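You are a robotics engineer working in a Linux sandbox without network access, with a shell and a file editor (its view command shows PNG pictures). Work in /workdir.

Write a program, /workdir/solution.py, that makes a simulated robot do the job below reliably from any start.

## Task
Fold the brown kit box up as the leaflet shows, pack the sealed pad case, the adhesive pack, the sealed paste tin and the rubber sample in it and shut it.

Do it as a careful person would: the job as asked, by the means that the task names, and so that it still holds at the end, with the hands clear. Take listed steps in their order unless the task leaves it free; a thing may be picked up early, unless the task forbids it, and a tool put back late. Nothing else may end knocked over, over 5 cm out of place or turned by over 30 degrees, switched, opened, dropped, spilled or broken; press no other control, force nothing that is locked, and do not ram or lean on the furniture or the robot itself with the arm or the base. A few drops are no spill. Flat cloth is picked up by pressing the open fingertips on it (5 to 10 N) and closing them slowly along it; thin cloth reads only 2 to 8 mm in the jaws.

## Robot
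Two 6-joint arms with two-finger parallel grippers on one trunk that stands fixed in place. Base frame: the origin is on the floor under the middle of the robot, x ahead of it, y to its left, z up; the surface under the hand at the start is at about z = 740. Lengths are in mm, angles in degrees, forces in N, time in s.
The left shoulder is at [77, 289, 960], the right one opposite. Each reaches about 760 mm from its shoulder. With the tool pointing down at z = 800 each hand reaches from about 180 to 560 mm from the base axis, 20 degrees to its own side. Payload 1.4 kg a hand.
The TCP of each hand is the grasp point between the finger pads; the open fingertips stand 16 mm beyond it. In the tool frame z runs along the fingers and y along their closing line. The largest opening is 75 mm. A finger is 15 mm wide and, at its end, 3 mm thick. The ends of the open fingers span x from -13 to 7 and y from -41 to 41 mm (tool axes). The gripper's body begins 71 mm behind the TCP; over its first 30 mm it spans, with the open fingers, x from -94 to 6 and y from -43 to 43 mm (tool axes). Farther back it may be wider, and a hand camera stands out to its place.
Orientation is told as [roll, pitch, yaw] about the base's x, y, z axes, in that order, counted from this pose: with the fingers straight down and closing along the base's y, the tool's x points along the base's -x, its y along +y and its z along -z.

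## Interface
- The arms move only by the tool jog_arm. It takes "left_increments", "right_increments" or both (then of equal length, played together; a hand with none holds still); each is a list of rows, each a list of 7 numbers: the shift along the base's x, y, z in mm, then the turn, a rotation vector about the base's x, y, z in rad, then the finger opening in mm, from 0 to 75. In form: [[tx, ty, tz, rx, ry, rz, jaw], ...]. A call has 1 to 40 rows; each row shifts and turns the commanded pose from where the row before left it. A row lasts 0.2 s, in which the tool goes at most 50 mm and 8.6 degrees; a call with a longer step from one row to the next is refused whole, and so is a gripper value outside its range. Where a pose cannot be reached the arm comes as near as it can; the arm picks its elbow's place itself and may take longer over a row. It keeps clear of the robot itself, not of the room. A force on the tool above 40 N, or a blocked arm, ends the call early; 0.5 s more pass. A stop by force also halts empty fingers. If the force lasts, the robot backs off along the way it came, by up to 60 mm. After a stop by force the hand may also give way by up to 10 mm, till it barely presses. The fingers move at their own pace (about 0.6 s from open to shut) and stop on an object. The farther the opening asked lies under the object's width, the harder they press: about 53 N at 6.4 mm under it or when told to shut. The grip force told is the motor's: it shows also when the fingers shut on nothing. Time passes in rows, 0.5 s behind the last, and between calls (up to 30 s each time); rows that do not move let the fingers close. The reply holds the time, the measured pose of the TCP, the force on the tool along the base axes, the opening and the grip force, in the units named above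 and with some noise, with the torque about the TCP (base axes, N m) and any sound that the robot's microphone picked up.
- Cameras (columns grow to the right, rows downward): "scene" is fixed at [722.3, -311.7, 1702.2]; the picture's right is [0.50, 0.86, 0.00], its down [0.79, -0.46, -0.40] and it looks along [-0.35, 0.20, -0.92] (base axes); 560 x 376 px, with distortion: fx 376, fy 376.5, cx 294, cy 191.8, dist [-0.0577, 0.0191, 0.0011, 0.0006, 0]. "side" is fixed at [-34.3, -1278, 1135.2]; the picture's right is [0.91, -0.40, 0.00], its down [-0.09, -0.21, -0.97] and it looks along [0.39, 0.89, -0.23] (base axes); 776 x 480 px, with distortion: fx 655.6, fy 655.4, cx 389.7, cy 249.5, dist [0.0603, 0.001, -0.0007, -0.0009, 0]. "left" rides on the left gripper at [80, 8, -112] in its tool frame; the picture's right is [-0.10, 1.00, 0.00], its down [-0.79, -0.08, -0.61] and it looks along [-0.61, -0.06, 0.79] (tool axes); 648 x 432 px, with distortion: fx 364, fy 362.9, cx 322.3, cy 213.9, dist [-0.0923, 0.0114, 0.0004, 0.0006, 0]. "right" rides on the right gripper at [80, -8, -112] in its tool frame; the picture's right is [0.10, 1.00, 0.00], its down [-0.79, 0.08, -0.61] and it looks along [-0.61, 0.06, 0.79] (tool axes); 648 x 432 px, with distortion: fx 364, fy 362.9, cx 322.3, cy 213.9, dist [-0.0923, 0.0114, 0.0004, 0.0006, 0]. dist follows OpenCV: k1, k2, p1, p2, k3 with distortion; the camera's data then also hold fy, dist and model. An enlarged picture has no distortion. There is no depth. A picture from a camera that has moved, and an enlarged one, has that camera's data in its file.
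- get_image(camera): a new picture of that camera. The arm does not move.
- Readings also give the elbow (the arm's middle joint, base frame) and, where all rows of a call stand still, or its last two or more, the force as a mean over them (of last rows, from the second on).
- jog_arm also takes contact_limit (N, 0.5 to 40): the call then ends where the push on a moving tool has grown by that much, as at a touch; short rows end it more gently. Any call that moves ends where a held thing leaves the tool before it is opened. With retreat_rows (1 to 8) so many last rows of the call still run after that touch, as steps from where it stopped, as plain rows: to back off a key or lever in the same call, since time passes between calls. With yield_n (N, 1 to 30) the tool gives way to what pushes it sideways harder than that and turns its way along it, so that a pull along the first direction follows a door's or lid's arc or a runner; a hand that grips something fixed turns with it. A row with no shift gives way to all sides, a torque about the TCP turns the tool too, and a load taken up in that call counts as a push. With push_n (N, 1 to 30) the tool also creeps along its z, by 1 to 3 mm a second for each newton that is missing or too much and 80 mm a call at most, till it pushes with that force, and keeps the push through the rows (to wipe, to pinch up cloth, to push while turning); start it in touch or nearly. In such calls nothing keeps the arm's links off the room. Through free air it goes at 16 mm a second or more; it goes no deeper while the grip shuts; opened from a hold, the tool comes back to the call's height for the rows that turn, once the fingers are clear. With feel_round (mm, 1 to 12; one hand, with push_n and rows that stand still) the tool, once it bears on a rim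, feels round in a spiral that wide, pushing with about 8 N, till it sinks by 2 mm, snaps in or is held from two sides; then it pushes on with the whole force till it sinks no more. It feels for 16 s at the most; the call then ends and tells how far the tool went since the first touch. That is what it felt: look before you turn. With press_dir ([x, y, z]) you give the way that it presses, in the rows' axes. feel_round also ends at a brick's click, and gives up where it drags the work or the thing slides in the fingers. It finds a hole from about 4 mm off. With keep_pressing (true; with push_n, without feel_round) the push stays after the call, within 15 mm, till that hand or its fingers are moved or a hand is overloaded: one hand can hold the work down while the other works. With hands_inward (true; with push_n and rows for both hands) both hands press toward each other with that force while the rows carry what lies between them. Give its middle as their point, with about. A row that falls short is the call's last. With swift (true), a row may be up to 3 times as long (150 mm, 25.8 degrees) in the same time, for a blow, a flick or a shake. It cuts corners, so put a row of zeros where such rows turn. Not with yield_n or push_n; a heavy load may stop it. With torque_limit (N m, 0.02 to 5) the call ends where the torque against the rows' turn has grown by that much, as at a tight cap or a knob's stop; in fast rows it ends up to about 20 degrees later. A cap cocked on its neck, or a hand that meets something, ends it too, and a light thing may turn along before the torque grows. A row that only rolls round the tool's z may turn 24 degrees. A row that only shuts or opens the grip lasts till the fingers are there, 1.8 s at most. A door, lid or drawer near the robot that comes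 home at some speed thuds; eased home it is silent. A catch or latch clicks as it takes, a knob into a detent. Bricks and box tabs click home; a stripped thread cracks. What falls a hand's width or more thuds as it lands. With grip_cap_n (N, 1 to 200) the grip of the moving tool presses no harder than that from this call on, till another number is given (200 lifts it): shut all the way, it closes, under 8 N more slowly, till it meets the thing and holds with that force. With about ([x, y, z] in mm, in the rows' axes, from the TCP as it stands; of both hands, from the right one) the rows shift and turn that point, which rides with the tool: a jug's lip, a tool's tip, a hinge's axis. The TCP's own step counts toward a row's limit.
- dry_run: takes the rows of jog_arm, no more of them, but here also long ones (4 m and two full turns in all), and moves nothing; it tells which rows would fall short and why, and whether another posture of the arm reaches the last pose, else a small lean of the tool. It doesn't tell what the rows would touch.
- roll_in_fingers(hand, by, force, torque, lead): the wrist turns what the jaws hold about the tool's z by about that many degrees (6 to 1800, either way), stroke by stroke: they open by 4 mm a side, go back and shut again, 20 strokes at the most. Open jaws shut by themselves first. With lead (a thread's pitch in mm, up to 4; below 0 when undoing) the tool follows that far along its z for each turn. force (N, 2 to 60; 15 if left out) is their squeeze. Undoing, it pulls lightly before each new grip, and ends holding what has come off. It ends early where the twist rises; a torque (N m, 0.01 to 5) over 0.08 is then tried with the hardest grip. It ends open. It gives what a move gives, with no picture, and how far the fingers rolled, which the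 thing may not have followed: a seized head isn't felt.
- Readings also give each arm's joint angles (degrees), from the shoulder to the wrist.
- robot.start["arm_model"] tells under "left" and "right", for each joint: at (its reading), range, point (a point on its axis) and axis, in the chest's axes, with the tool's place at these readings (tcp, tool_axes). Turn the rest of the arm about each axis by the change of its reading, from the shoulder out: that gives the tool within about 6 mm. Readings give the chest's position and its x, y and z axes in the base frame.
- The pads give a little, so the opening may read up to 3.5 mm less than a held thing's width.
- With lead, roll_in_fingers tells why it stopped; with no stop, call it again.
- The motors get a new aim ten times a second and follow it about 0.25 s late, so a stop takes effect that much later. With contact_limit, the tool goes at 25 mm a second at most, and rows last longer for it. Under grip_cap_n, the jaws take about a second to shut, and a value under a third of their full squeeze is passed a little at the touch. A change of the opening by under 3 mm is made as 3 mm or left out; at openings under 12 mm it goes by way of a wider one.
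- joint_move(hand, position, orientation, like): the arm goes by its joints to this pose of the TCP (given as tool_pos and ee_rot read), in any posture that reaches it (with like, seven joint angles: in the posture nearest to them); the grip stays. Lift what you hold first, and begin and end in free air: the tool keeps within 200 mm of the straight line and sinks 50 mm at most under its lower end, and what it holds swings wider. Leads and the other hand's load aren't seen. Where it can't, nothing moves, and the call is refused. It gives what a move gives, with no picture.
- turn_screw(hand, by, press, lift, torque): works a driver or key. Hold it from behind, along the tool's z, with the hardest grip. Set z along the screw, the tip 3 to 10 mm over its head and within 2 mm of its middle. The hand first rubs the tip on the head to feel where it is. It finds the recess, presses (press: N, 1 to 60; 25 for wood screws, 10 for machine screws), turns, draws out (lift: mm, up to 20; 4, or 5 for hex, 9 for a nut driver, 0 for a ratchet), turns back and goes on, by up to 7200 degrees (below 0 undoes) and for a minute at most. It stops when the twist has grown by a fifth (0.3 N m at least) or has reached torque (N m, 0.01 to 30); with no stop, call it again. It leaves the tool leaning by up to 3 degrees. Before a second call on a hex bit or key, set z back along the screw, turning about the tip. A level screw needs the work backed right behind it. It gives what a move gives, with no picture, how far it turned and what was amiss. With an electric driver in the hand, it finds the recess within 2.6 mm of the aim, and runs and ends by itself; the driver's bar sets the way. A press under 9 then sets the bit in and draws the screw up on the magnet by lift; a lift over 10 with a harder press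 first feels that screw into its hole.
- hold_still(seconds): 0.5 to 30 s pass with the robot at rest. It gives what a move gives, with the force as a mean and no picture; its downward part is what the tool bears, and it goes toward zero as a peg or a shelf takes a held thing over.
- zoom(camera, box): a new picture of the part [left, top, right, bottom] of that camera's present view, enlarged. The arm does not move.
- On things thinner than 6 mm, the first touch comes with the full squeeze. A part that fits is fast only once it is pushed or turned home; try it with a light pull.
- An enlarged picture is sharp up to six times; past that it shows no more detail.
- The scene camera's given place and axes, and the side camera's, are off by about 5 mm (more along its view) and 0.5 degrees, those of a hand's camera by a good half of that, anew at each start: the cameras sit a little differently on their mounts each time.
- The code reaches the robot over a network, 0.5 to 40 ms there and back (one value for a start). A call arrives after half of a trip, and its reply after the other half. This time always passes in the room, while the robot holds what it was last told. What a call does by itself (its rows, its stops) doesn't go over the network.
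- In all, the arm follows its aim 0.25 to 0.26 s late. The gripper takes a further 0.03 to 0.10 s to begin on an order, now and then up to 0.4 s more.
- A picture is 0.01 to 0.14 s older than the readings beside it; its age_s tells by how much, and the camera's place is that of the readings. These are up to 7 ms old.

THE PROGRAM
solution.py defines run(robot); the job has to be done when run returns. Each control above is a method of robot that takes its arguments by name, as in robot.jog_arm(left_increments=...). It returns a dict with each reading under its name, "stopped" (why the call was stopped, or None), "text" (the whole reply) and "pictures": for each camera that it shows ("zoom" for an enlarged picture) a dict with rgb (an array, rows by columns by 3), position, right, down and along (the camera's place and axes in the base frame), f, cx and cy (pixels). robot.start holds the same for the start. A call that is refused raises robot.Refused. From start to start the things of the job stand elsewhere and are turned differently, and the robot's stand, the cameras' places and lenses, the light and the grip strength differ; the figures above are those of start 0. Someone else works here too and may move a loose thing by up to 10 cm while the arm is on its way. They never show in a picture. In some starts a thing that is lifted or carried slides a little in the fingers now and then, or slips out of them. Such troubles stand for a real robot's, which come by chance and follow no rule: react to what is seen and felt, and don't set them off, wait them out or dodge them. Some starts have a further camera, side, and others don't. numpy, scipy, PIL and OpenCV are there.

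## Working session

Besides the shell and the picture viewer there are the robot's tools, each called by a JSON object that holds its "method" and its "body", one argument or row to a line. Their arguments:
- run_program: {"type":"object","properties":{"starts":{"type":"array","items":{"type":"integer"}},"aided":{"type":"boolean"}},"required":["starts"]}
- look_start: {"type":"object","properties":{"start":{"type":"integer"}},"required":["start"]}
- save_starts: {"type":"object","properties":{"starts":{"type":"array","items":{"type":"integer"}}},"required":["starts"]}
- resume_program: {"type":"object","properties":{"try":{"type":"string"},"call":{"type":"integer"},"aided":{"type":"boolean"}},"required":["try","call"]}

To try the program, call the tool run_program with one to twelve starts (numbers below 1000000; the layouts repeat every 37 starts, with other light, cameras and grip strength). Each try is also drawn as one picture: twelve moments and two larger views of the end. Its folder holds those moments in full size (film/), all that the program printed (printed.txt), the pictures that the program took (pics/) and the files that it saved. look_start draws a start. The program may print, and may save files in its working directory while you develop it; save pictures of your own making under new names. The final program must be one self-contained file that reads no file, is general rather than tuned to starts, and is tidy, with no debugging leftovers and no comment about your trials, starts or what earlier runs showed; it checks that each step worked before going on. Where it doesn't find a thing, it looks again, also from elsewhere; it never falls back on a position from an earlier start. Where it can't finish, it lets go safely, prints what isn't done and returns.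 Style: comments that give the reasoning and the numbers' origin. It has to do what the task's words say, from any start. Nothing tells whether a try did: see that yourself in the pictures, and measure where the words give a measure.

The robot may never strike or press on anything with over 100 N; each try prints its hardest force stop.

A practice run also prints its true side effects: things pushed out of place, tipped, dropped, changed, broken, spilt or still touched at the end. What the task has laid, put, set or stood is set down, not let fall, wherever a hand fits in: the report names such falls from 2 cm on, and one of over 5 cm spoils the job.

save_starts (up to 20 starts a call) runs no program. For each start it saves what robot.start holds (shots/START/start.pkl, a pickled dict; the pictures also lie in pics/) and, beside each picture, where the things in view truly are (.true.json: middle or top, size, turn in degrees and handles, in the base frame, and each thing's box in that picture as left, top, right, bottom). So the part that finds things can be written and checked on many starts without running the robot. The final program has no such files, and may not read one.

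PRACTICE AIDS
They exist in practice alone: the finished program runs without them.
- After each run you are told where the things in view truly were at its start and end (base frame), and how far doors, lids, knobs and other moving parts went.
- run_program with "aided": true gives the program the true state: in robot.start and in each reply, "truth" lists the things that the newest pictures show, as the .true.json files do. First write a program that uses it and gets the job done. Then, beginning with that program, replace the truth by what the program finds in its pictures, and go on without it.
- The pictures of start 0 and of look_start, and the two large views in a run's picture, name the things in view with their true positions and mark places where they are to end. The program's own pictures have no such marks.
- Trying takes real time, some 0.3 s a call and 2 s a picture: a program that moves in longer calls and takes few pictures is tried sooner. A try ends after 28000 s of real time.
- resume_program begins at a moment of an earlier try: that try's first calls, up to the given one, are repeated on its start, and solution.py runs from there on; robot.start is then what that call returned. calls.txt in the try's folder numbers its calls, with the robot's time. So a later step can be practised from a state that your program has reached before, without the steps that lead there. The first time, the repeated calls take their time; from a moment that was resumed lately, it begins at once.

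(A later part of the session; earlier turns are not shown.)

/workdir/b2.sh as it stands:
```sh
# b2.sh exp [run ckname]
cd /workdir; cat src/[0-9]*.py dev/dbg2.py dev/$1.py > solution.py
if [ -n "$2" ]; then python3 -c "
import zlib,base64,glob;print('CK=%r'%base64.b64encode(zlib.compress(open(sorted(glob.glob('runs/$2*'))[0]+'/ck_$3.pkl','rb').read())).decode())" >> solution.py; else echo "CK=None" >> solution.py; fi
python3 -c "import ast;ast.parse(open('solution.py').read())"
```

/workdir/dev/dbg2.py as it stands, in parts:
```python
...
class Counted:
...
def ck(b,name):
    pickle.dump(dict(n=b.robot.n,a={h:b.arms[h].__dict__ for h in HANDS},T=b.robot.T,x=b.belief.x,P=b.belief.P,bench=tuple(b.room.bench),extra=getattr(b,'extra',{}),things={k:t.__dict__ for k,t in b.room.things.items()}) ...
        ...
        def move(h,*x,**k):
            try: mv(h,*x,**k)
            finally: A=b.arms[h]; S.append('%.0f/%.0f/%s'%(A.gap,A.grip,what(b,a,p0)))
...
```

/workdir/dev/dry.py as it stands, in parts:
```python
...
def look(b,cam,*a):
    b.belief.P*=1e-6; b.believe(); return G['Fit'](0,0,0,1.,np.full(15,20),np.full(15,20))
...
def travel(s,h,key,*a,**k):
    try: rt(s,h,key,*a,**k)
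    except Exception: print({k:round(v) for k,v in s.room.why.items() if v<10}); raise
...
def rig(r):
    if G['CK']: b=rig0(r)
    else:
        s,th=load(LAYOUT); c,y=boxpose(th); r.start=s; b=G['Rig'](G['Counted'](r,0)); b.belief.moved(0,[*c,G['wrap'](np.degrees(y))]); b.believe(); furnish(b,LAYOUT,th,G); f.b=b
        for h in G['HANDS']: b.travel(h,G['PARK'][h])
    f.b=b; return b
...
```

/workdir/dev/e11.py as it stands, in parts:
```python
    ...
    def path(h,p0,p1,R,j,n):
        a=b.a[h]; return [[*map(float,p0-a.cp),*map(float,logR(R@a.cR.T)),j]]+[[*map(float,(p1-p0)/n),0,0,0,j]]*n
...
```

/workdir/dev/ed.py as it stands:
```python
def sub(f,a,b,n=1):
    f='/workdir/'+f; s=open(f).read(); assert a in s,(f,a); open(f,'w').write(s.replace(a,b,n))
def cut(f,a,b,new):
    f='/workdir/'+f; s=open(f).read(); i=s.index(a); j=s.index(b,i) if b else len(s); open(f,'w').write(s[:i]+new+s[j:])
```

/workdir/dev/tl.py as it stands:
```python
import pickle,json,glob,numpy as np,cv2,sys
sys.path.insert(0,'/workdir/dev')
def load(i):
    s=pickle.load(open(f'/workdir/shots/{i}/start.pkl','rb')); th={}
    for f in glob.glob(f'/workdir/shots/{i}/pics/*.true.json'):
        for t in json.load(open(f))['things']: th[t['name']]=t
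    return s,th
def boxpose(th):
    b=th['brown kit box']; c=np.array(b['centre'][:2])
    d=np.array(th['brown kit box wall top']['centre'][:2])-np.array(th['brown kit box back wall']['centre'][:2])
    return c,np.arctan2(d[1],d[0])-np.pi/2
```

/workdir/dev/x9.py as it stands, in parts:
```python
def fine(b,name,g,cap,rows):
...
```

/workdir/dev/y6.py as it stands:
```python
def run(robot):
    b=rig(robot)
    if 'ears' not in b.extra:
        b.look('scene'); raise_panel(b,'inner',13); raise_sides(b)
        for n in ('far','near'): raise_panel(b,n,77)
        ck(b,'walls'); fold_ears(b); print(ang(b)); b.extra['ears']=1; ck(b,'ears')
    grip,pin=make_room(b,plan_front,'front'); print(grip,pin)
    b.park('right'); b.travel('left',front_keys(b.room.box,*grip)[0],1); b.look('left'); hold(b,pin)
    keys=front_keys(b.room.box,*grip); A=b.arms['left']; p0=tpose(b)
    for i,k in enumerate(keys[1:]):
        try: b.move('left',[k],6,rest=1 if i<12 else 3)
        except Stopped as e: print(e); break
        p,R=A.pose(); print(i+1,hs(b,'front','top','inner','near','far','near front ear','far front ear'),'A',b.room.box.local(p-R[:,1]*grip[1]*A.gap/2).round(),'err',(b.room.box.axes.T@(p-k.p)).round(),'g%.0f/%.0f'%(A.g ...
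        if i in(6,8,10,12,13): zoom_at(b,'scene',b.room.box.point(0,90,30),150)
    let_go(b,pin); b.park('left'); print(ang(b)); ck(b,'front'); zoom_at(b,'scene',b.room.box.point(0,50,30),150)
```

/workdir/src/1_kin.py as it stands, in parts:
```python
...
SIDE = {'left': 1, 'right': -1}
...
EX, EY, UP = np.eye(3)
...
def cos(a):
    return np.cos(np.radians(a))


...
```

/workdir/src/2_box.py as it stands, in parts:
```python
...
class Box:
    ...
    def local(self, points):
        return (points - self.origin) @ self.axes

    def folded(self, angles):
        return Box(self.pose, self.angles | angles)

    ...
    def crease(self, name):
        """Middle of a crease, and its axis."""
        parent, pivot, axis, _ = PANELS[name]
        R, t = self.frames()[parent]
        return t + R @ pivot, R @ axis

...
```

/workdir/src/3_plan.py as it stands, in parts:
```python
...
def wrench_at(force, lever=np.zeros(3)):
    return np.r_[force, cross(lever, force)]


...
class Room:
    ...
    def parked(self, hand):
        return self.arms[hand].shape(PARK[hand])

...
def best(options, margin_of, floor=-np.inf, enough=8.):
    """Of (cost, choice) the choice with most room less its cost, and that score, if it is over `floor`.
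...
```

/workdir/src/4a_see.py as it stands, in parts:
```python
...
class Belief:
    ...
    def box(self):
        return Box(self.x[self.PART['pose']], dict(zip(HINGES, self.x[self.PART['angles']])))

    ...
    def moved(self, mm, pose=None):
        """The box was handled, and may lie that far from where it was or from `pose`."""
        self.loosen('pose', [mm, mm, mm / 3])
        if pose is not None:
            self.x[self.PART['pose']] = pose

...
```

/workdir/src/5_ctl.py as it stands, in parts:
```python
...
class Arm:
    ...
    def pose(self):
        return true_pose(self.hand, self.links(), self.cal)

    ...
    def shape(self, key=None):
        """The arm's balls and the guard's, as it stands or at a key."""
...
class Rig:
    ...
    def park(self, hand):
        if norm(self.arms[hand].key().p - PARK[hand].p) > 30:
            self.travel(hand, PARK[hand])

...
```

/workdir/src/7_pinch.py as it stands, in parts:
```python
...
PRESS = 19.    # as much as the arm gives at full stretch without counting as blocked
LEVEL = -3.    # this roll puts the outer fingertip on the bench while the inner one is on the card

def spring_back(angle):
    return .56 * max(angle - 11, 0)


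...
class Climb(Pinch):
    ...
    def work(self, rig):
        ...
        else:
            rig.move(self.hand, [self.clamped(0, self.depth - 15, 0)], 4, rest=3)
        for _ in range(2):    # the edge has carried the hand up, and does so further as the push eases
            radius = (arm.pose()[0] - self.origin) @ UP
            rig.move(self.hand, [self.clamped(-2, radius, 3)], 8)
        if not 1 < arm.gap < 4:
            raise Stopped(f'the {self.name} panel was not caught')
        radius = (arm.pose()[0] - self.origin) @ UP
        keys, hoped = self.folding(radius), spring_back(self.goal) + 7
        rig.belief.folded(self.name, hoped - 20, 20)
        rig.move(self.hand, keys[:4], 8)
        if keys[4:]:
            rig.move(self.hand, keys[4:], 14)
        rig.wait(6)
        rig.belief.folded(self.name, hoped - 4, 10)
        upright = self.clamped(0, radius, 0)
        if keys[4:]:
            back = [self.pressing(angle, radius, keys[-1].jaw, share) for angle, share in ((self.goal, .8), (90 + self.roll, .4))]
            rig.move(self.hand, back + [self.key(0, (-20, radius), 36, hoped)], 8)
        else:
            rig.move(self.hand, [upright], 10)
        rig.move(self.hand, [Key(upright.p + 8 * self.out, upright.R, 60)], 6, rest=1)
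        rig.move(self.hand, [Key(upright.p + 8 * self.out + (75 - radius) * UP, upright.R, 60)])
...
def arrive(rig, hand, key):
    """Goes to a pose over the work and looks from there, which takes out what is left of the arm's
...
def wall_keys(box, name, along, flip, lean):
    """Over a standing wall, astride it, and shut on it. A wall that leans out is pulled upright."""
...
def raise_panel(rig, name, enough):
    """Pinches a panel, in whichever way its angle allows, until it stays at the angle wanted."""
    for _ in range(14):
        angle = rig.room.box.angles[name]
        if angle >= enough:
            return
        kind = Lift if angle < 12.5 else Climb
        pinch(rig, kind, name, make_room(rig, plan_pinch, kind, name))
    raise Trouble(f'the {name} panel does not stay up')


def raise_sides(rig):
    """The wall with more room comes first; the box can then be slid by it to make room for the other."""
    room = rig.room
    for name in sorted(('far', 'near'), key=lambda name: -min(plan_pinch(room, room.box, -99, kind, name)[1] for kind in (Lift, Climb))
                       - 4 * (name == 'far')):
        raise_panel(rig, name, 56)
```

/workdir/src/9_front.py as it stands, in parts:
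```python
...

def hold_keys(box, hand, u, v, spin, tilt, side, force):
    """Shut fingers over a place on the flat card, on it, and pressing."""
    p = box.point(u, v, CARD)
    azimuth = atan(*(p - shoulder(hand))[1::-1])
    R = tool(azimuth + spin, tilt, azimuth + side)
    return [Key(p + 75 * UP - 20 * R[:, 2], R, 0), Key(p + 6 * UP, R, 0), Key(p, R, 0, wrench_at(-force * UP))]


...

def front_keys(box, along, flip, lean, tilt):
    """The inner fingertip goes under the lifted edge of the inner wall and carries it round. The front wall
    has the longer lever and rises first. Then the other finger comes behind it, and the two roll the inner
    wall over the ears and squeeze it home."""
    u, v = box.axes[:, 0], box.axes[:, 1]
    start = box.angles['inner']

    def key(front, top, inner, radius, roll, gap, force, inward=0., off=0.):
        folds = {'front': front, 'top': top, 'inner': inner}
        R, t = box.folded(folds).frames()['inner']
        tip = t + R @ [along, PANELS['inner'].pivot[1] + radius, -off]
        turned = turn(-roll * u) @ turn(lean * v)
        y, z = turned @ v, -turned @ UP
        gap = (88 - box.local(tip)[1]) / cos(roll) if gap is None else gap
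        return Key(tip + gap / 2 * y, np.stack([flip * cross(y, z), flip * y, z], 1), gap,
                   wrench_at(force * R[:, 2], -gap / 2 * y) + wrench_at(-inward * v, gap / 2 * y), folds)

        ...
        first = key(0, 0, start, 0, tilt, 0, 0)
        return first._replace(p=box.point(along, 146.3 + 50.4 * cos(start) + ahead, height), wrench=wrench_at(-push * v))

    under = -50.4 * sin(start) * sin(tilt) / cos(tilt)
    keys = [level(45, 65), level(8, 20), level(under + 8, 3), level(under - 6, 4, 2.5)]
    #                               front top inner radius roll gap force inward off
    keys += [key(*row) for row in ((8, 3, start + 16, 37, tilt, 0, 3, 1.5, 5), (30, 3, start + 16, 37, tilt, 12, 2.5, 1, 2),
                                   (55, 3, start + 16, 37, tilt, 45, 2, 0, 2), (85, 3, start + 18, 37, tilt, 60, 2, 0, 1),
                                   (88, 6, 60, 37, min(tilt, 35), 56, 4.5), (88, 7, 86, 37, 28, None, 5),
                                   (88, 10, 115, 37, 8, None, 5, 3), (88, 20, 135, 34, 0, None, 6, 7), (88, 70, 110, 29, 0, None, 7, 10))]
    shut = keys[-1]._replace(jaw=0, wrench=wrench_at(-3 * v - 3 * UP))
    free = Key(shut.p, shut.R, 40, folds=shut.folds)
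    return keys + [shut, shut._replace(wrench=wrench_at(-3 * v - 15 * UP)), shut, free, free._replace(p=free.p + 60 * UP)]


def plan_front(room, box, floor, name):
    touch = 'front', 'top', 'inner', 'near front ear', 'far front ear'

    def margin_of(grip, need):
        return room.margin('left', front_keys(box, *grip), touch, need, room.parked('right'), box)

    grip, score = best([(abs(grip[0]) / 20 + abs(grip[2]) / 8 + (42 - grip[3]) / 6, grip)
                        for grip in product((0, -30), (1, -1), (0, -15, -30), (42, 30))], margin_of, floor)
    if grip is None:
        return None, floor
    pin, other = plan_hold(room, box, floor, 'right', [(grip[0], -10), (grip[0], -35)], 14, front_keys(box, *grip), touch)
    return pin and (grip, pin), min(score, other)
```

```bash
cd /workdir; python3 - <<'E'
import sys; sys.path.insert(0,'dev')
from ed import *
sub('src/7_pinch.py',"spring_back(self.goal) + 7","spring_back(self.goal) + 9")
sub('src/7_pinch.py',"rig.belief.folded(self.name, hoped - 4, 10)","rig.belief.folded(self.name, hoped, 7)")
sub('dev/y6.py',"raise_panel(b,'inner',13); raise_sides(b)","raise_sides(b)")
sub('dev/y6.py',"ck(b,'walls');","ck(b,'sides'); raise_panel(b,'inner',13); ck(b,'walls');")
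E
sh b2.sh y6 049_start33 cal; python3 dev/dry.py 33 | cut -c1-150 | tail -32
```

```text
Lift far ('right', 0, -1, 40) | 67/0/0 67/0/0 2/0/0 1/0/0 1/0/0 75/0/0 => 15 d 0 0 0 t20
Climb far ('right', 0, -1, 55) | 69/0/15 69/0/15 2/0/15 2/0/15 2/0/15 2/0/15 2/0/15 60/0/15 60/0/15 => 81 d 0 0 0 t49
Lift near ('right', 0, 1, 40) | 67/0/0 67/0/0 2/0/0 1/0/0 1/0/0 75/0/0 => 15 d 0 0 0 t69
Climb near ('right', 0, 1, 40) | 69/0/15 69/0/15 2/0/15 2/0/15 2/0/15 2/0/15 2/0/15 60/0/15 60/0/15 => 76 d 0 0 0 t95
Climb near ('right', -60, 1, 45) | 60/0/76 60/0/76 2/0/76 2/0/76 2/0/76 2/0/76 2/0/76 60/0/76 60/0/76 => 78 d 0 0 0 t122
Lift inner ('right', -45, 1, 40) | 64/0/0,0,0 64/0/0,0,0 2/0/0,0,0 1/0/0,0,0 1/0/0,0,0 75/0/0,0,0 => 0,0,15 d 0 0 0 t144
ear nfe ('right', -1, 0) | 50/0/0,78,y0 2/0/0,78,y0 2/0/0,78,y0 2/0/0,78,y0 40/0/0,78,y0 40/0/0,78,y0 => 80,78,y0 d 0 0 0 t165
ear fbe ('right', 1, 0) | 50/0/0,81,y0 2/0/0,81,y0 2/0/0,81,y0 2/0/0,81,y0 40/0/0,81,y0 40/0/0,81,y0 => 80,81,y0 d 0 0 0 t188
ear nbe ('right', -1, 15) | 50/0/0,78,y0 2/0/0,78,y0 2/0/0,78,y0 2/0/0,78,y0 40/0/0,78,y0 40/0/0,78,y0 => 80,78,y0 d 0 0 0 t212
ear ffe ('right', 1, 15) | 50/0/0,81,y0 2/0/0,81,y0 2/0/0,81,y0 2/0/0,81,y0 40/0/0,81,y0 40/0/0,81,y0 => 80,81,y0 d 0 0 0 t236
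inner=15 near=78 nfe=80 nbe=80 far=81 ffe=80 fbe=80
(0, 1, -30, 42) ('right', 0, -35, 0, 20, 50, 14)
1 0,0,15,78,81,80,80 A [  0. 203.  21.] err [0. 1. 1.] g2/0 [0. 0. 0.]
2 0,0,15,78,81,80,80 A [  0. 192.   4.] err [0. 1. 0.] g2/0 [0. 0. 0.]
3 0,0,15,78,81,80,80 A [  1. 178.   5.] err [1. 2. 0.] g2/0 [0. 0. 0.]
4 0,0,15,78,81,80,80 A [  0. 179.  30.] err [ 0.  2. -1.] g2/0 [0. 0. 0.]
5 0,0,15,78,81,80,80 A [  0. 159.  62.] err [ 0.  2. -1.] g12/0 [0. 0. 0.]
6 0,0,15,78,81,80,80 A [  1. 126.  86.] err [ 0.  2. -1.] g45/0 [0. 0. 0.]
7 0,0,15,78,81,80,80 A [ 1. 76. 95.] err [1. 1. 1.] g60/0 [0. 0. 0.]
8 0,0,15,78,81,80,80 A [ 1. 56. 80.] err [1. 1. 1.] g56/0 [0. 0. 0.]
9 0,0,15,78,81,80,80 A [ 1. 52. 63.] err [1. 1. 1.] g42/0 [0. 0. 0.]
10 0,0,15,78,81,80,80 A [ 1. 56. 43.] err [1. 1. 1.] g33/0 [0. 0. 0.]
11 0,0,15,78,81,80,80 A [ 1. 71. 32.] err [1. 1. 1.] g19/0 [0. 0. 0.]
12 0,0,15,78,81,80,80 A [ 1. 82. 27.] err [ 1.  2. -1.] g8/0 [0. 0. 0.]
13 0,0,15,78,81,80,80 A [ 1. 85. 28.] err [ 1.  2. -0.] g2/0 [0. 0. 0.]
14 0,0,15,78,81,80,80 A [ 2. 84. 29.] err [2. 1. 1.] g2/0 [0. 0. 0.]
15 0,0,15,78,81,80,80 A [ 1. 85. 28.] err [ 1.  2. -0.] g2/0 [0. 0. 0.]
16 0,0,15,78,81,80,80 A [-1. 63. 27.] err [-1. -1. -1.] g40/0 [0. 0. 0.]
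17 0,0,15,78,81,80,80 A [-1. 63. 87.] err [-1. -1. -1.] g40/0 [0. 0. 0.]
inner=15 near=78 nfe=80 nbe=80 far=81 ffe=80 fbe=80
```

{"method": "resume_program", "body": {
  "try": "049_start33",
  "call": 30,
  "aided": true
}}

```text
start 33: the program crashed; ended at 258 s after 126 calls; force stops 1, the hardest at 40 N; side effects: none; picture: runs/057_start33/film.png
truly, at the start (base frame, mm): brown kit box middle [395.0, -208.0, 741.0], turned 160.0 degrees; sealed pad case middle [507.0, 35.0, 749.0], turned 76.0 degrees; brown kit box inside top [395.0, -210.0, 743.0], turned 160.0 degrees; adhesive pack middle [636.0, 83.0, 750.0], turned -141.0 degrees; sealed paste tin middle [348.0, 70.0, 749.0], turned -6.0 degrees; rubber sample middle [280.0, 130.0, 749.0], turned 110.0 degrees; brown kit box right side middle [284.0, -168.0, 741.0], turned to -0.0 degrees (shut 90.0, open 0.0); brown kit box front wall middle [434.0, -102.0, 741.0], turned to -0.0 degrees (shut 90.0, open 0.0); brown kit box right front ear middle [323.0, -62.0, 741.0], turned to -0.0 degrees (shut 90.0, open 0.0); brown kit box wall top middle [445.0, -74.0, 741.0], turned to -0.0 degrees (shut 90.0, open 0.0); brown kit box back wall middle [357.0, -315.0, 741.0], turned to -0.0 degrees (shut 90.0, open 0.0); brown kit box inner wall middle [455.0, -46.0, 741.0], turned to -0.0 degrees (shut 90.0, open 0.0); brown kit box right back ear middle [246.0, -273.0, 741.0], turned to 0.0 degrees (shut 90.0, open 0.0); brown kit box left side middle [506.0, -249.0, 741.0], turned to 0.0 degrees (shut 90.0, open 0.0); brown kit box left front ear middle [545.0, -143.0, 741.0], turned to -0.0 degrees (shut 90.0, open 0.0); brown kit box left back ear middle [468.0, -354.0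, 741.0], turned to 0.0 degrees (shut 90.0, open 0.0)
truly, at the end (base frame, mm): brown kit box middle [391.0, -205.0, 742.0], turned 159.0 degrees; sealed pad case middle [507.0, 35.0, 749.0], turned 76.0 degrees; brown kit box inside top [390.0, -207.0, 743.0], turned 159.0 degrees; adhesive pack middle [636.0, 83.0, 750.0], turned -141.0 degrees; sealed paste tin middle [348.0, 70.0, 749.0], turned -6.0 degrees; rubber sample middle [280.0, 130.0, 749.0], turned 110.0 degrees; brown kit box right front ear middle [340.0, -66.0, 768.0], turned to -1.4 degrees (shut 90.0, open 0.0); brown kit box inner wall middle [452.0, -44.0, 747.0], turned to 12.7 degrees (shut 90.0, open 0.0); brown kit box wall top middle [442.0, -71.0, 741.0], turned to 0.2 degrees (shut 90.0, open 0.0); brown kit box front wall middle [431.0, -99.0, 742.0], turned to -0.2 degrees (shut 90.0, open 0.0); brown kit box right side middle [301.0, -171.0, 768.0], turned to 80.1 degrees (shut 90.0, open 0.0); brown kit box left front ear middle [521.0, -134.0, 768.0], turned to -0.8 degrees (shut 90.0, open 0.0); brown kit box right back ear middle [261.0, -276.0, 768.0], turned to -1.4 degrees (shut 90.0, open 0.0); brown kit box left side middle [481.0, -239.0, 768.0], turned to 80.8 degrees (shut 90.0, open 0.0); brown kit box back wall middle [351.0, -311.0, 742.0], turned to 0.0 degrees (shut 90.0, open 0.0); brown kit box left back ear middle [441.0, -344.0, 768.0], turned to -0.9 degrees (shut 90.0, open 0.0)
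truly, parts that move: brown kit box right side turns from 90 (shut) to 0 (open) degrees: -0 at the start, -0 to 135.5 on the way, 80.1 at the end; brown kit box front wall turns from 90 (shut) to 0 (open) degrees: -0 at the start, -0.2 to 0.7 on the way, -0.2 at the end; brown kit box right front ear turns from 90 (shut) to 0 (open) degrees: -0 at the start, -1.5 to 0.2 on the way, -1.4 at the end; brown kit box wall top turns from 90 (shut) to 0 (open) degrees: -0 at the start, -0.1 to 10.9 on the way, 0.2 at the end; brown kit box back wall turns from 90 (shut) to 0 (open) degrees: -0 at the start, -0.1 to 0.5 on the way, 0 at the end; brown kit box inner wall turns from 90 (shut) to 0 (open) degrees: -0 at the start, -0.1 to 33.3 on the way, 12.7 at the end; brown kit box right back ear turns from 90 (shut) to 0 (open) degrees: 0 at the start, -1.5 to 0.5 on the way, -1.4 at the end; brown kit box left side turns from 90 (shut) to 0 (open) degrees: 0 at the start, 0 to 139.9 on the way, 80.8 at the end
1 d 3 -1 0 t68
Lift far ('right', 0, -1, 40) | 66/0/11 66/0/11 50/13/12 49/5/55 49/5/33 75/0/22 => 22 d 1 0 0 t90
Climb far ('right', 0, -1, 55) | 68/0/22 68/0/22 2/53/87 2/53/88 2/53/88 2/53/139 2/53/92 60/0/82 60/0/82 => 82 d 3 0 0 t118
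Lift near ('right', 0, 1, 40) | 66/0/0 66/0/0 52/8/0 50/0/8 50/0/8 75/0/8 => 8 d -2 1 0 t141
right hand: stopped in row 4 (right hand): the force on the tool passed its limit at 40 N (the readings are from after the stop); the commanded pose is now the measured one
Lift near ('right', 0, 1, 40) | 68/0/8 68/0/8 75/0/8 75/0/8 => 8 d 1 0 0 t156
Lift near ('right', 0, 1, 40) | 67/0/8 67/0/8 52/13/8 50/2/51 50/2/29 75/0/22 => 22 d -2 1 0 t178
Climb near ('right', 0, 1, 40) | 67/0/22 67/0/22 2/54/85 2/53/87 2/53/87 2/53/129 2/54/92 60/0/75 60/0/75 => 75 d -5 -1 0 t210
Climb near ('right', -60, 1, 45) | 61/0/75 61/0/75 2/53/90 2/53/89 2/53/88 2/53/135 2/53/91 60/0/80 60/0/80 => 80 d -4 1 -1 t238
CK sides 144
   look 156 right 0.96 near:77/80~1
Lift inner ('right', -45, 1, 40) | 66/0/0,-0,-0 66/0/0,-0,0 54/11/-0,-0,0 53/4/-0,11,33 54/6/-0,1,21 75/0/-0,0,13 => -0,0,13 d 1 2 0 t258
Traceback (most recent call last):
  File "solution.py", line 1635, in run
    ck(b,'sides'); raise_panel(b,'inner',13); ck(b,'walls'); fold_ears(b); print(ang(b)); b.extra['ears']=1; ck(b,'ears')
                   ~~~~~~~~~~~^^^^^^^^^^^^^^
  File "solution.py", line 1378, in raise_panel
    pinch(rig, kind, name, make_room(rig, plan_pinch, kind, name))
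                           ~~~~~~~~~^^^^^^^^^^^^^^^^^^^^^^^^^^^^^
  File "solution.py", line 1350, in make_room
    plan, score = planner(room, room.box, -np.inf, *task)
                  ~~~~~~~^^^^^^^^^^^^^^^^^^^^^^^^^^^^^^^^
  File "solution.py", line 1273, in plan_pinch
    return best([((kind.rolls[0] - grip[3]) / 3 + abs(grip[1]) / 50, grip) for grip in grips], margin_of, floor)
  File "solution.py", line 430, in best
    margin = margin_of(choice, max(min(score + cost, (score + cost) / 4), -4))
  File "solution.py", line 1268, in margin_of
    pinch = kind(box, name, *grip)
  File "solution.py", line 1202, in __init__
    super().__init__(box, name, hand, along, flip, min(roll, GOAL[name] - 90))
                                                             ~~~~^^^^^^
KeyError: 'inner'
```

```bash
cd /workdir; python3 - <<'E'
import sys; sys.path.insert(0,'dev')
from ed import *
sub('src/7_pinch.py',"kind = Lift if angle < 12.5 else Climb","kind = Lift if angle < LIFTED else Climb")
sub('src/7_pinch.py',"LEVEL = -3. ","LIFTED = 12.5    # from this angle on an edge stands high enough for a fingertip to get a hold\nLEVEL = -3. ")
sub('dev/y6.py',"raise_panel(b,'inner',13)","raise_panel(b,'inner',LIFTED)")
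E
sh b2.sh y6 057 sides
```

```text
(no output)
```

{"method": "resume_program", "body": {
  "try": "057_start33",
  "call": 144,
  "aided": true
}}

```text
start 33: the program ran to its end; ended at 433 s after 107 calls; force stops 1, the hardest at 40 N; side effects: none; picture: runs/058_start33/film.png
truly, at the start (base frame, mm): brown kit box middle [395.0, -208.0, 741.0], turned 160.0 degrees; sealed pad case middle [507.0, 35.0, 749.0], turned 76.0 degrees; brown kit box inside top [395.0, -210.0, 743.0], turned 160.0 degrees; adhesive pack middle [636.0, 83.0, 750.0], turned -141.0 degrees; sealed paste tin middle [348.0, 70.0, 749.0], turned -6.0 degrees; rubber sample middle [280.0, 130.0, 749.0], turned 110.0 degrees; brown kit box right side middle [284.0, -168.0, 741.0], turned to -0.0 degrees (shut 90.0, open 0.0); brown kit box front wall middle [434.0, -102.0, 741.0], turned to -0.0 degrees (shut 90.0, open 0.0); brown kit box right front ear middle [323.0, -62.0, 741.0], turned to -0.0 degrees (shut 90.0, open 0.0); brown kit box wall top middle [445.0, -74.0, 741.0], turned to -0.0 degrees (shut 90.0, open 0.0); brown kit box back wall middle [357.0, -315.0, 741.0], turned to -0.0 degrees (shut 90.0, open 0.0); brown kit box inner wall middle [455.0, -46.0, 741.0], turned to -0.0 degrees (shut 90.0, open 0.0); brown kit box right back ear middle [246.0, -273.0, 741.0], turned to 0.0 degrees (shut 90.0, open 0.0); brown kit box left side middle [506.0, -249.0, 741.0], turned to 0.0 degrees (shut 90.0, open 0.0); brown kit box left front ear middle [545.0, -143.0, 741.0], turned to -0.0 degrees (shut 90.0, open 0.0); brown kit box left back ear middle [468.0, -354.0, 741.0], turned to 0.0 degrees (shut 90.0, open 0.0)
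truly, at the end (base frame, mm): brown kit box middle [373.0, -187.0, 741.0], turned 171.0 degrees; sealed pad case middle [507.0, 35.0, 749.0], turned 76.0 degrees; brown kit box inside top [373.0, -188.0, 743.0], turned 171.0 degrees; adhesive pack middle [636.0, 83.0, 750.0], turned -141.0 degrees; sealed paste tin middle [348.0, 70.0, 749.0], turned -6.0 degrees; rubber sample middle [280.0, 130.0, 749.0], turned 110.0 degrees; brown kit box right back ear middle [290.0, -268.0, 773.0], turned to 69.9 degrees (shut 90.0, open 0.0); brown kit box left back ear middle [427.0, -284.0, 773.0], turned to 80.4 degrees (shut 90.0, open 0.0); brown kit box back wall middle [356.0, -299.0, 742.0], turned to 0.1 degrees (shut 90.0, open 0.0); brown kit box right side middle [277.0, -172.0, 768.0], turned to 78.6 degrees (shut 90.0, open 0.0); brown kit box left side middle [468.0, -201.0, 768.0], turned to 78.6 degrees (shut 90.0, open 0.0); brown kit box right front ear middle [319.0, -91.0, 773.0], turned to 84.5 degrees (shut 90.0, open 0.0); brown kit box left front ear middle [453.0, -111.0, 773.0], turned to 82.9 degrees (shut 90.0, open 0.0); brown kit box inner wall middle [391.0, -66.0, 814.0], turned to 36.4 degrees (shut 90.0, open 0.0); brown kit box front wall middle [388.0, -84.0, 762.0], turned to 50.9 degrees (shut 90.0, open 0.0); brown kit box wall top middle [391.0, -66.0, 786.0], turned to 6.1 degrees (shut 90.0, open 0.0)
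truly, parts that move: brown kit box right side turns from 90 (shut) to 0 (open) degrees: -0 at the start, -0 to 135.5 on the way, 78.6 at the end; brown kit box front wall turns from 90 (shut) to 0 (open) degrees: -0 at the start, -0.2 to 94.2 on the way, 50.9 at the end; brown kit box right front ear turns from 90 (shut) to 0 (open) degrees: -0 at the start, -1.5 to 148.9 on the way, 84.5 at the end; brown kit box wall top turns from 90 (shut) to 0 (open) degrees: -0 at the start, -0.5 to 18.8 on the way, 6.1 at the end; brown kit box back wall turns from 90 (shut) to 0 (open) degrees: -0 at the start, -0.3 to 0.5 on the way, 0.1 at the end; brown kit box inner wall turns from 90 (shut) to 0 (open) degrees: -0 at the start, -0.1 to 72.6 on the way, 36.4 at the end; brown kit box right back ear turns from 90 (shut) to 0 (open) degrees: 0 at the start, -1.5 to 139.4 on the way, 69.9 at the end; brown kit box left side turns from 90 (shut) to 0 (open) degrees: 0 at the start, 0 to 139.9 on the way, 78.6 at the end
CK sides 145
Lift inner ('right', -45, 1, 40) | 66/0/0,-0,-0 66/0/0,-0,0 55/14/-0,-0,0 53/4/-0,11,33 53/5/-0,1,22 75/0/-0,0,13 => -0,0,13 d 1 2 0 t262
Lift inner ('right', -45, 1, 40) | 63/0/-0,0,13 63/0/-0,0,13 52/9/-0,-0,13 51/2/-0,9,47 51/5/-0,1,34 75/0/-0,-0,20 => -0,-0,20 d 0 2 0 t282
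CK walls 175
ear nfe ('right', -1, 0) | 52/0/-1,80,y0 2/53/-0,90,y0 2/53/148,90,y0 2/54/80,90,y-1 40/0/80,80,y0 40/0/80,80,y0 => 80,80,y0 d -1 0 0 t309
ear fbe ('right', 1, 0) | 52/0/-1,81,y0 2/53/1,88,y0 2/53/148,89,y0 2/53/81,89,y0 40/0/80,82,y0 40/0/80,82,y0 => 80,82,y0 d -1 1 0 t333
ear ffe ('right', 1, 15) | 52/0/-1,82,y0 2/53/12,88,y2 2/53/145,89,y2 2/53/78,87,y2 40/0/78,82,y2 40/0/78,82,y2 => 78,82,y2 d -3 -4 2 t359
ear nbe ('right', -1, 30) | 49/0/-1,80,y0 2/53/20,90,y10 2/53/138,90,y10 2/53/71,89,y11 40/0/70,81,y11 40/0/70,81,y11 => 70,81,y11 d -14 19 11 t385
inner=20 near=81 nfe=80 nbe=70 far=82 ffe=78 fbe=80
CK ears 219
(0, 1, -15, 42) ('right', 0, -35, 0, 20, 50, 14)
1 0,-0,20,81,82,80,78 A [ -0. 200.  19.] err [-0. -1. -1.] g0/40 [0. 0. 0.]
2 -0,0,21,81,82,80,78 A [ -1. 187.   2.] err [-1.  1. -1.] g0/40 [0. 0. 0.]
3 4,6,31,81,82,80,78 A [ -0. 169.   5.] err [-0. -2.  1.] g0/40 [0. 0. 0.]
4 15,7,31,81,82,80,78 A [  1. 164.  39.] err [  1. -11.   6.] g0/40 [0. 0. 0.]
5 36,8,33,81,82,80,78 A [ -0. 146.  68.] err [-0. -8.  2.] g12/0 [0. 0. 0.]
6 56,7,33,80,79,81,80 A [ -1. 120.  86.] err [-1. -2. -2.] g45/0 [0. 0. 0.]
7 87,7,32,78,78,89,89 A [-1. 70. 90.] err [-2. -2. -2.] g60/0 [0. 0. 0.]
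8 93,13,44,78,78,105,105 A [-1. 54. 78.] err [-1. -2. -1.] g57/0 [0. 0. 0.]
9 93,19,66,78,78,106,106 A [-1. 51. 62.] err [-1.  1. -0.] g43/1 [0. 0. 0.]
10 93,16,72,78,78,105,104 A [-1. 52. 60.] err [-1. -4. 17.] g34/0 [0. 0. 0.]
11 93,16,73,78,78,106,106 A [ 1. 63. 60.] err [ 1. -6. 28.] g19/2 [0. 0. 0.]
12 94,17,67,78,78,111,111 A [ 3. 68. 62.] err [  3. -11.  34.] g10/3 [ 0.  0. -1.]
13 94,17,67,78,78,111,111 A [ 3. 70. 62.] err [  3. -14.  34.] g0/41 [ 0.  0. -1.]
14 94,19,68,79,79,112,112 A [ 2. 70. 59.] err [  2. -14.  30.] g0/41 [ 0.  0. -1.]
15 94,19,68,79,79,112,112 A [ 3. 69. 61.] err [  3. -15.  33.] g0/41 [ 0.  0. -1.]
16 88,17,69,79,79,89,89 A [ 2. 37. 67.] err [  3. -27.  37.] g40/0 [ 0.  0. -1.]
17 61,7,40,79,79,85,83 A [  2.  61. 100.] err [ 2. -3. 11.] g40/0 [ 0.  0. -1.]
front=51 top=6 inner=36 near=79 nfe=84 nbe=70 far=79 ffe=83 fbe=80
CK front 250
```

```bash
cd /workdir
python3 - <<'E'
import sys; sys.path.insert(0,'dev')
from ed import *
cut('src/9_front.py','def hold_keys','def front_keys','''def hold_keys(box, *grip):
    """Shut on a side wall, keeping it upright and pressing it on the bench."""
    keys = wall_keys(box, *grip)
    return keys + [keys[-1]._replace(wrench=wrench_at(-12 * UP, box.crease(grip[0])[0] - keys[-1].p), folds={grip[0]: 90})]


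def plan_hold(room, box, floor, work, touch):
    """The best way for the right hand to hold the box while the left one goes through `work`."""
    def margin_of(grip, need):
        keys = hold_keys(box, *grip)
        margin = room.margin('right', keys, [grip[0]], need, room.parked('left'), box)
        if margin < need:
            return margin
        return min(margin, room.margin('left', work, touch, need, room.arms['right'].shape(keys[-1]), box))

    return best([(abs(grip[1]) / 25 + abs(grip[3]) / 10, grip)
                 for grip in product(('near', 'far'), (0, 30, -30), (1, -1), (0, 20, -20, 35, -35))], margin_of, floor)


def hold(rig, grip):
    if not arrive(rig, 'right', hold_keys(rig.room.box, *grip)[0]):
        return False
    keys = hold_keys(rig.room.box, *grip)
    rig.move('right', keys[1:2])
    rig.move('right', keys[2:4], 4, rest=3)
    rig.move('right', keys[4:])
    rig.belief.folded(grip[0], 89, 2)
    rig.belief.moved(3)
    return 1 < rig.arms['right'].gap < 5


def let_go(rig, grip):
    keys = hold_keys(rig.room.box, *grip)
    rig.move('right', [rig.arms['right'].key()._replace(wrench=np.zeros(6))])
    rig.move('right', keys[1:2], 6, rest=1)
    rig.move('right', keys[:1])


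''')
sub('src/9_front.py',"plan_hold(room, box, floor, 'right', [(grip[0], -10), (grip[0], -35)], 14, front_keys(box, *grip), touch)","plan_hold(room, box, floor, front_keys(box, *grip), touch)")
sub('dev/y6.py',"b.park('right'); b.travel('left',front_keys(b.room.box,*grip)[0],1); b.look('left'); hold(b,pin)","print(hold(b,pin)); b.travel('left',front_keys(b.room.box,*grip)[0],1); b.look('left')")
E
sh b2.sh y6 058 ears; python3 dev/dry.py 33 | cut -c1-150 | head -5
```

```text
(0, 1, -15, 42) ('far', 30, -1, 20)
True
1 0,0,21,80,89,81,80 A [  0. 201.  21.] err [0. 1. 0.] g2/0 [0. 0. 0.]
2 0,0,21,80,89,81,80 A [  0. 185.   4.] err [0. 1. 0.] g2/0 [0. 0. 0.]
3 0,0,21,80,89,81,80 A [  1. 171.   5.] err [1. 1. 0.] g2/0 [0. 0. 0.]
```

{"method": "resume_program", "body": {
  "try": "058_start33",
  "call": 219,
  "aided": true
}}

```text
start 33: the program ran to its end; ended at 436 s after 35 calls; force stops 0; side effects: none; picture: runs/059_start33/film.png
truly, at the start (base frame, mm): brown kit box middle [395.0, -208.0, 741.0], turned 160.0 degrees; sealed pad case middle [507.0, 35.0, 749.0], turned 76.0 degrees; brown kit box inside top [395.0, -210.0, 743.0], turned 160.0 degrees; adhesive pack middle [636.0, 83.0, 750.0], turned -141.0 degrees; sealed paste tin middle [348.0, 70.0, 749.0], turned -6.0 degrees; rubber sample middle [280.0, 130.0, 749.0], turned 110.0 degrees; brown kit box right side middle [284.0, -168.0, 741.0], turned to -0.0 degrees (shut 90.0, open 0.0); brown kit box front wall middle [434.0, -102.0, 741.0], turned to -0.0 degrees (shut 90.0, open 0.0); brown kit box right front ear middle [323.0, -62.0, 741.0], turned to -0.0 degrees (shut 90.0, open 0.0); brown kit box wall top middle [445.0, -74.0, 741.0], turned to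 -0.0 degrees (shut 90.0, open 0.0); brown kit box back wall middle [357.0, -315.0, 741.0], turned to -0.0 degrees (shut 90.0, open 0.0); brown kit box inner wall middle [455.0, -46.0, 741.0], turned to -0.0 degrees (shut 90.0, open 0.0); brown kit box right back ear middle [246.0, -273.0, 741.0], turned to 0.0 degrees (shut 90.0, open 0.0); brown kit box left side middle [506.0, -249.0, 741.0], turned to 0.0 degrees (shut 90.0, open 0.0); brown kit box left front ear middle [545.0, -143.0, 741.0], turned to -0.0 degrees (shut 90.0, open 0.0); brown kit box left back ear middle [468.0, -354.0, 741.0], turned to 0.0 degrees (shut 90.0, open 0.0)
truly, at the end (base frame, mm): brown kit box middle [366.0, -189.0, 741.0], turned 172.0 degrees; sealed pad case middle [507.0, 35.0, 749.0], turned 76.0 degrees; brown kit box inside top [366.0, -191.0, 743.0], turned 172.0 degrees; adhesive pack middle [636.0, 83.0, 750.0], turned -141.0 degrees; sealed paste tin middle [348.0, 70.0, 749.0], turned -6.0 degrees; rubber sample middle [280.0, 130.0, 749.0], turned 110.0 degrees; brown kit box left side middle [460.0, -201.0, 768.0], turned to 82.2 degrees (shut 90.0, open 0.0); brown kit box left back ear middle [420.0, -285.0, 772.0], turned to 80.4 degrees (shut 90.0, open 0.0); brown kit box left front ear middle [443.0, -112.0, 772.0], turned to 83.0 degrees (shut 90.0, open 0.0); brown kit box back wall middle [351.0, -301.0, 742.0], turned to 0.0 degrees (shut 90.0, open 0.0); brown kit box inner wall middle [381.0, -74.0, 814.0], turned to 49.6 degrees (shut 90.0, open 0.0); brown kit box front wall middle [379.0, -87.0, 762.0], turned to 51.5 degrees (shut 90.0, open 0.0); brown kit box right back ear middle [285.0, -272.0, 772.0], turned to 69.9 degrees (shut 90.0,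 open 0.0); brown kit box wall top middle [382.0, -68.0, 786.0], turned to 4.9 degrees (shut 90.0, open 0.0); brown kit box left lid wing middle [443.0, -426.0, 742.0], turned to 0.2 degrees (shut 90.0, open 0.0); brown kit box right side middle [271.0, -176.0, 768.0], turned to 80.5 degrees (shut 90.0, open 0.0)
truly, parts that move: brown kit box right side turns from 90 (shut) to 0 (open) degrees: -0 at the start, -0 to 90.5 on the way, 80.5 at the end; brown kit box front wall turns from 90 (shut) to 0 (open) degrees: -0 at the start, -0.2 to 90.6 on the way, 51.5 at the end; brown kit box right front ear turns from 90 (shut) to 0 (open) degrees: -0 at the start, -1.4 to 148.9 on the way, 84.6 at the end; brown kit box wall top turns from 90 (shut) to 0 (open) degrees: -0 at the start, -0.5 to 16.3 on the way, 4.9 at the end; brown kit box back wall turns from 90 (shut) to 0 (open) degrees: -0 at the start, -0.3 to 0.5 on the way, 0 at the end; brown kit box inner wall turns from 90 (shut) to 0 (open) degrees: -0 at the start, -0 to 94.6 on the way, 49.6 at the end; brown kit box right back ear turns from 90 (shut) to 0 (open) degrees: 0 at the start, -1.4 to 139.4 on the way, 69.9 at the end; brown kit box left side turns from 90 (shut) to 0 (open) degrees: 0 at the start, 0 to 89.5 on the way, 82.2 at the end
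(0, 1, -15, 42) ('far', 30, -1, 20)
True
1 0,-0,20,80,89,80,78 A [ -0. 200.  21.] err [-0. -1.  1.] g0/39 [0. 0. 0.]
2 0,0,21,80,89,80,78 A [ -1. 187.   3.] err [-1.  2. -0.] g0/39 [0. 0. 0.]
3 4,6,32,80,90,80,78 A [ -0. 169.   6.] err [-0. -3.  2.] g0/38 [ 1. -1.  1.]
4 14,7,33,80,89,80,78 A [  1. 165.  40.] err [  1. -11.   7.] g0/38 [ 1. -1.  1.]
5 24,10,37,80,88,80,80 A [ -3. 153.  59.] err [-3. -1. -6.] g12/0 [-1. -2.  1.]
6 54,8,35,80,89,80,87 A [ -3. 119.  85.] err [-4. -2. -3.] g45/0 [-2. -2.  2.]
7 85,8,34,78,89,88,89 A [-1. 69. 92.] err [-2. -2. -1.] g61/0 [-2. -2.  2.]
8 90,14,46,78,89,92,90 A [-1. 54. 79.] err [-1. -1. -0.] g58/0 [-2. -2.  2.]
9 90,16,71,78,89,92,90 A [-0. 53. 62.] err [-0.  2.  0.] g42/1 [-2. -2.  2.]
10 90,13,86,79,89,92,90 A [-0. 53. 55.] err [-0. -3. 13.] g33/2 [-2. -2.  1.]
11 91,10,95,80,89,91,90 A [-0. 64. 56.] err [-0. -5. 24.] g20/11 [-2. -2.  2.]
12 91,12,91,80,89,92,93 A [ 1. 71. 60.] err [ 1. -7. 32.] g10/10 [-1. -3.  2.]
13 90,11,77,80,89,91,90 A [ 4. 73. 62.] err [  4. -11.  34.] g0/41 [-1. -3.  2.]
14 91,16,90,80,89,92,90 A [ 2. 72. 57.] err [  2. -12.  29.] g0/41 [-1. -3.  2.]
15 90,14,87,80,89,92,90 A [ 5. 70. 60.] err [  5. -14.  32.] g0/41 [-1. -3.  2.]
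16 64,11,84,80,90,85,88 A [ 3. 58. 62.] err [ 4. -6. 33.] g40/1 [-1. -3.  2.]
17 53,5,50,80,90,85,87 A [ 4. 65. 98.] err [ 4.  1. 10.] g40/0 [-1. -3.  2.]
front=52 top=5 inner=50 near=80 nfe=85 nbe=70 far=82 ffe=83 fbe=80
CK front 253
```

```bash
cd /workdir
python3 - <<'E'
import sys; sys.path.insert(0,'dev')
from ed import *
cut('src/9_front.py','                                   (88, 6, 60, 37','    shut = ','''                                   (89, 14, 46, 38, min(tilt, 35), 56, 6), (89, 16, 75, 39, 28, 48, 9),
                                   (89, 16, 105, 39, 12, 42, 12), (89, 16, 125, 38, 0, 32, 12, 4), (89, 25, 135, 34, 0, 20, 10, 9),
                                   (89, 70, 110, 30, 0, 9, 10, 12))]
''')
sub('src/9_front.py',"        gap = (88 - box.local(tip)[1]) / cos(roll) if gap is None else gap\n","")
sub('dev/y6.py',"if i<12 else 3","if i<13 else 3"); sub('dev/y6.py',"(6,8,10,12,13)","(9,10,11,13,14)")
E
sh b2.sh y6 058 ears; python3 dev/dry.py 33 | cut -c1-150 | head -1
```

```text
(0, 1, -15, 42) ('near', -30, 1, -20)
```

{"method": "resume_program", "body": {
  "try": "058_start33",
  "call": 219,
  "aided": true
}}

```text
start 33: the program ran to its end; ended at 438 s after 36 calls; force stops 0; side effects: none; picture: runs/060_start33/film.png
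truly, at the start (base frame, mm): brown kit box middle [395.0, -208.0, 741.0], turned 160.0 degrees; sealed pad case middle [507.0, 35.0, 749.0], turned 76.0 degrees; brown kit box inside top [395.0, -210.0, 743.0], turned 160.0 degrees; adhesive pack middle [636.0, 83.0, 750.0], turned -141.0 degrees; sealed paste tin middle [348.0, 70.0, 749.0], turned -6.0 degrees; rubber sample middle [280.0, 130.0, 749.0], turned 110.0 degrees; brown kit box right side middle [284.0, -168.0, 741.0], turned to -0.0 degrees (shut 90.0, open 0.0); brown kit box front wall middle [434.0, -102.0, 741.0], turned to -0.0 degrees (shut 90.0, open 0.0); brown kit box right front ear middle [323.0, -62.0, 741.0], turned to -0.0 degrees (shut 90.0, open 0.0); brown kit box wall top middle [445.0, -74.0, 741.0], turned to -0.0 degrees (shut 90.0, open 0.0); brown kit box back wall middle [357.0, -315.0, 741.0], turned to -0.0 degrees (shut 90.0, open 0.0); brown kit box inner wall middle [455.0, -46.0, 741.0], turned to -0.0 degrees (shut 90.0, open 0.0); brown kit box right back ear middle [246.0, -273.0, 741.0], turned to 0.0 degrees (shut 90.0, open 0.0); brown kit box left side middle [506.0, -249.0, 741.0], turned to 0.0 degrees (shut 90.0, open 0.0); brown kit box left front ear middle [545.0, -143.0, 741.0], turned to -0.0 degrees (shut 90.0, open 0.0); brown kit box left back ear middle [468.0, -354.0, 741.0], turned to 0.0 degrees (shut 90.0, open 0.0)
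truly, at the end (base frame, mm): brown kit box middle [369.0, -188.0, 741.0], turned 171.0 degrees; sealed pad case middle [507.0, 35.0, 749.0], turned 76.0 degrees; brown kit box inside top [368.0, -189.0, 743.0], turned 171.0 degrees; adhesive pack middle [636.0, 83.0, 750.0], turned -141.0 degrees; sealed paste tin middle [348.0, 70.0, 749.0], turned -6.0 degrees; rubber sample middle [280.0, 130.0, 749.0], turned 110.0 degrees; brown kit box right side middle [274.0, -173.0, 768.0], turned to 80.6 degrees (shut 90.0, open 0.0); brown kit box right back ear middle [287.0, -270.0, 772.0], turned to 69.9 degrees (shut 90.0, open 0.0); brown kit box right front ear middle [315.0, -93.0, 772.0], turned to 84.6 degrees (shut 90.0, open 0.0); brown kit box back wall middle [352.0, -300.0, 742.0], turned to 0.1 degrees (shut 90.0, open 0.0); brown kit box inner wall middle [384.0, -88.0, 805.0], turned to 73.6 degrees (shut 90.0, open 0.0); brown kit box front wall middle [384.0, -86.0, 762.0], turned to 51.7 degrees (shut 90.0, open 0.0); brown kit box left back ear middle [421.0, -285.0, 772.0], turned to 80.4 degrees (shut 90.0, open 0.0); brown kit box wall top middle [387.0, -68.0, 786.0], turned to 17.1 degrees (shut 90.0, open 0.0); brown kit box left side middle [463.0, -202.0, 768.0], turned to 82.2 degrees (shut 90.0, open 0.0); brown kit box right lid wing middle [229.0, -394.0, 742.0], turned to -0.0 degrees (shut 90.0, open 0.0)
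truly, parts that move: brown kit box right side turns from 90 (shut) to 0 (open) degrees: -0 at the start, -0 to 91.2 on the way, 80.6 at the end; brown kit box front wall turns from 90 (shut) to 0 (open) degrees: -0 at the start, -0 to 90.5 on the way, 51.7 at the end; brown kit box right front ear turns from 90 (shut) to 0 (open) degrees: -0 at the start, -0 to 90.4 on the way, 84.6 at the end; brown kit box wall top turns from 90 (shut) to 0 (open) degrees: -0 at the start, -0.1 to 39.8 on the way, 17.1 at the end; brown kit box back wall turns from 90 (shut) to 0 (open) degrees: -0 at the start, -0 to 0.1 on the way, 0.1 at the end; brown kit box inner wall turns from 90 (shut) to 0 (open) degrees: -0 at the start, -0 to 127.4 on the way, 73.6 at the end; brown kit box right back ear turns from 90 (shut) to 0 (open) degrees: 0 at the start, 0 to 69.9 on the way, 69.9 at the end; brown kit box left side turns from 90 (shut) to 0 (open) degrees: 0 at the start, 0 to 87 on the way, 82.2 at the end
(0, 1, -15, 42) ('near', -30, 1, -20)
True
1 0,-0,20,91,81,80,78 A [ -0. 200.  20.] err [-0. -2.  0.] g0/41 [0. 0. 0.]
2 -0,0,21,91,81,80,78 A [ -1. 186.   2.] err [-1.  1. -1.] g0/41 [ 0. -1.  0.]
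3 3,5,31,91,81,80,78 A [ -1. 169.   6.] err [-1. -2.  2.] g0/41 [ 0. -2. -1.]
4 11,8,34,90,81,80,78 A [ -1. 164.  37.] err [ -1. -11.   4.] g0/41 [ 0. -2. -1.]
5 23,11,39,89,81,82,78 A [ -1. 153.  59.] err [-1. -1. -6.] g12/0 [ 0. -2. -1.]
6 52,9,36,91,80,88,80 A [ -2. 119.  85.] err [-2. -2. -3.] g45/0 [ 0. -3. -1.]
7 84,8,35,91,78,89,88 A [-0. 70. 93.] err [-1. -2.  0.] g60/0 [ 0. -3. -1.]
8 90,14,46,91,78,90,92 A [-0. 51. 80.] err [-0. -3. -3.] g57/1 [ 0. -3. -1.]
9 90,11,85,91,79,90,92 A [-0. 49. 57.] err [-1.  3. -6.] g48/2 [ 0. -3. -1.]
10 90,10,99,91,80,90,90 A [-2. 53. 48.] err [-2.  3.  5.] g43/3 [ 0. -3. -1.]
11 90,11,106,91,81,90,90 A [-2. 55. 44.] err [-2. -5. 11.] g33/6 [ 1. -2.  0.]
12 90,11,116,91,83,90,90 A [ 1. 62. 46.] err [ 0. -7. 16.] g24/28 [ 1. -2.  0.]
13 90,15,119,91,84,90,90 A [ 1. 66. 46.] err [ 1. -8. 19.] g19/41 [ 1. -2.  0.]
14 90,20,122,91,85,90,90 A [ 1. 69. 46.] err [ 1. -7. 18.] g15/46 [ 1. -2.  0.]
15 90,30,127,91,86,90,90 A [-0. 73. 43.] err [-0. -5. 16.] g11/53 [ 1. -3. -1.]
16 90,40,126,91,87,90,90 A [ 1. 74. 46.] err [ 1. -5. 18.] g9/54 [ 1. -3. -1.]
17 84,21,98,91,85,89,89 A [ 5. 53. 47.] err [  5. -11.  19.] g40/0 [ 1. -3. -1.]
18 52,17,74,91,82,88,83 A [-0. 64. 84.] err [-0.  1. -3.] g40/0 [ 1. -3. -1.]
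front=52 top=17 inner=74 near=81 nfe=85 nbe=70 far=82 ffe=83 fbe=80
CK front 254
```

```bash
cd /workdir
python3 - <<'E'
import sys; sys.path.insert(0,'dev')
from ed import *
cut('src/9_front.py','                                   (89, 14, 46, 38','    shut = ','''                                   (89, 14, 46, 38, min(tilt, 35), 56, 6), (87, 13, 80, 39, 28, 54, 8),
                                   (82, 10, 104, 39, 14, 44, 9, -2), (79, 10, 118, 39, 3, 36, 10), (84, 12, 127, 38, 0, 29, 10, 8),
                                   (89, 25, 130, 34, 0, 20, 10, 11), (89, 70, 110, 30, 0, 9, 10, 12))]
''')
cut('src/9_front.py','    return keys + [shut,','def plan_front','''    return keys + [shut, keys[12], keys[11], keys[12], keys[13], keys[14], shut, shut._replace(wrench=wrench_at(-3 * v - 15 * UP)), shut, free, free._replace(p=free.p + 60 * UP)]


''')
sub('dev/y6.py',"if i<13 else 3","if i<14 else 4"); sub('dev/y6.py',"(9,10,11,13,14)","(10,14,20,21)"); sub('dev/y6.py',"p,R=A.pose(); print(","p,R=A.pose(); i>5 and print(")
E
sh b2.sh y6 058 ears; python3 dev/dry.py 33 | cut -c1-150 | head -1
```

```text
(0, 1, -15, 42) ('near', -30, 1, -20)
```

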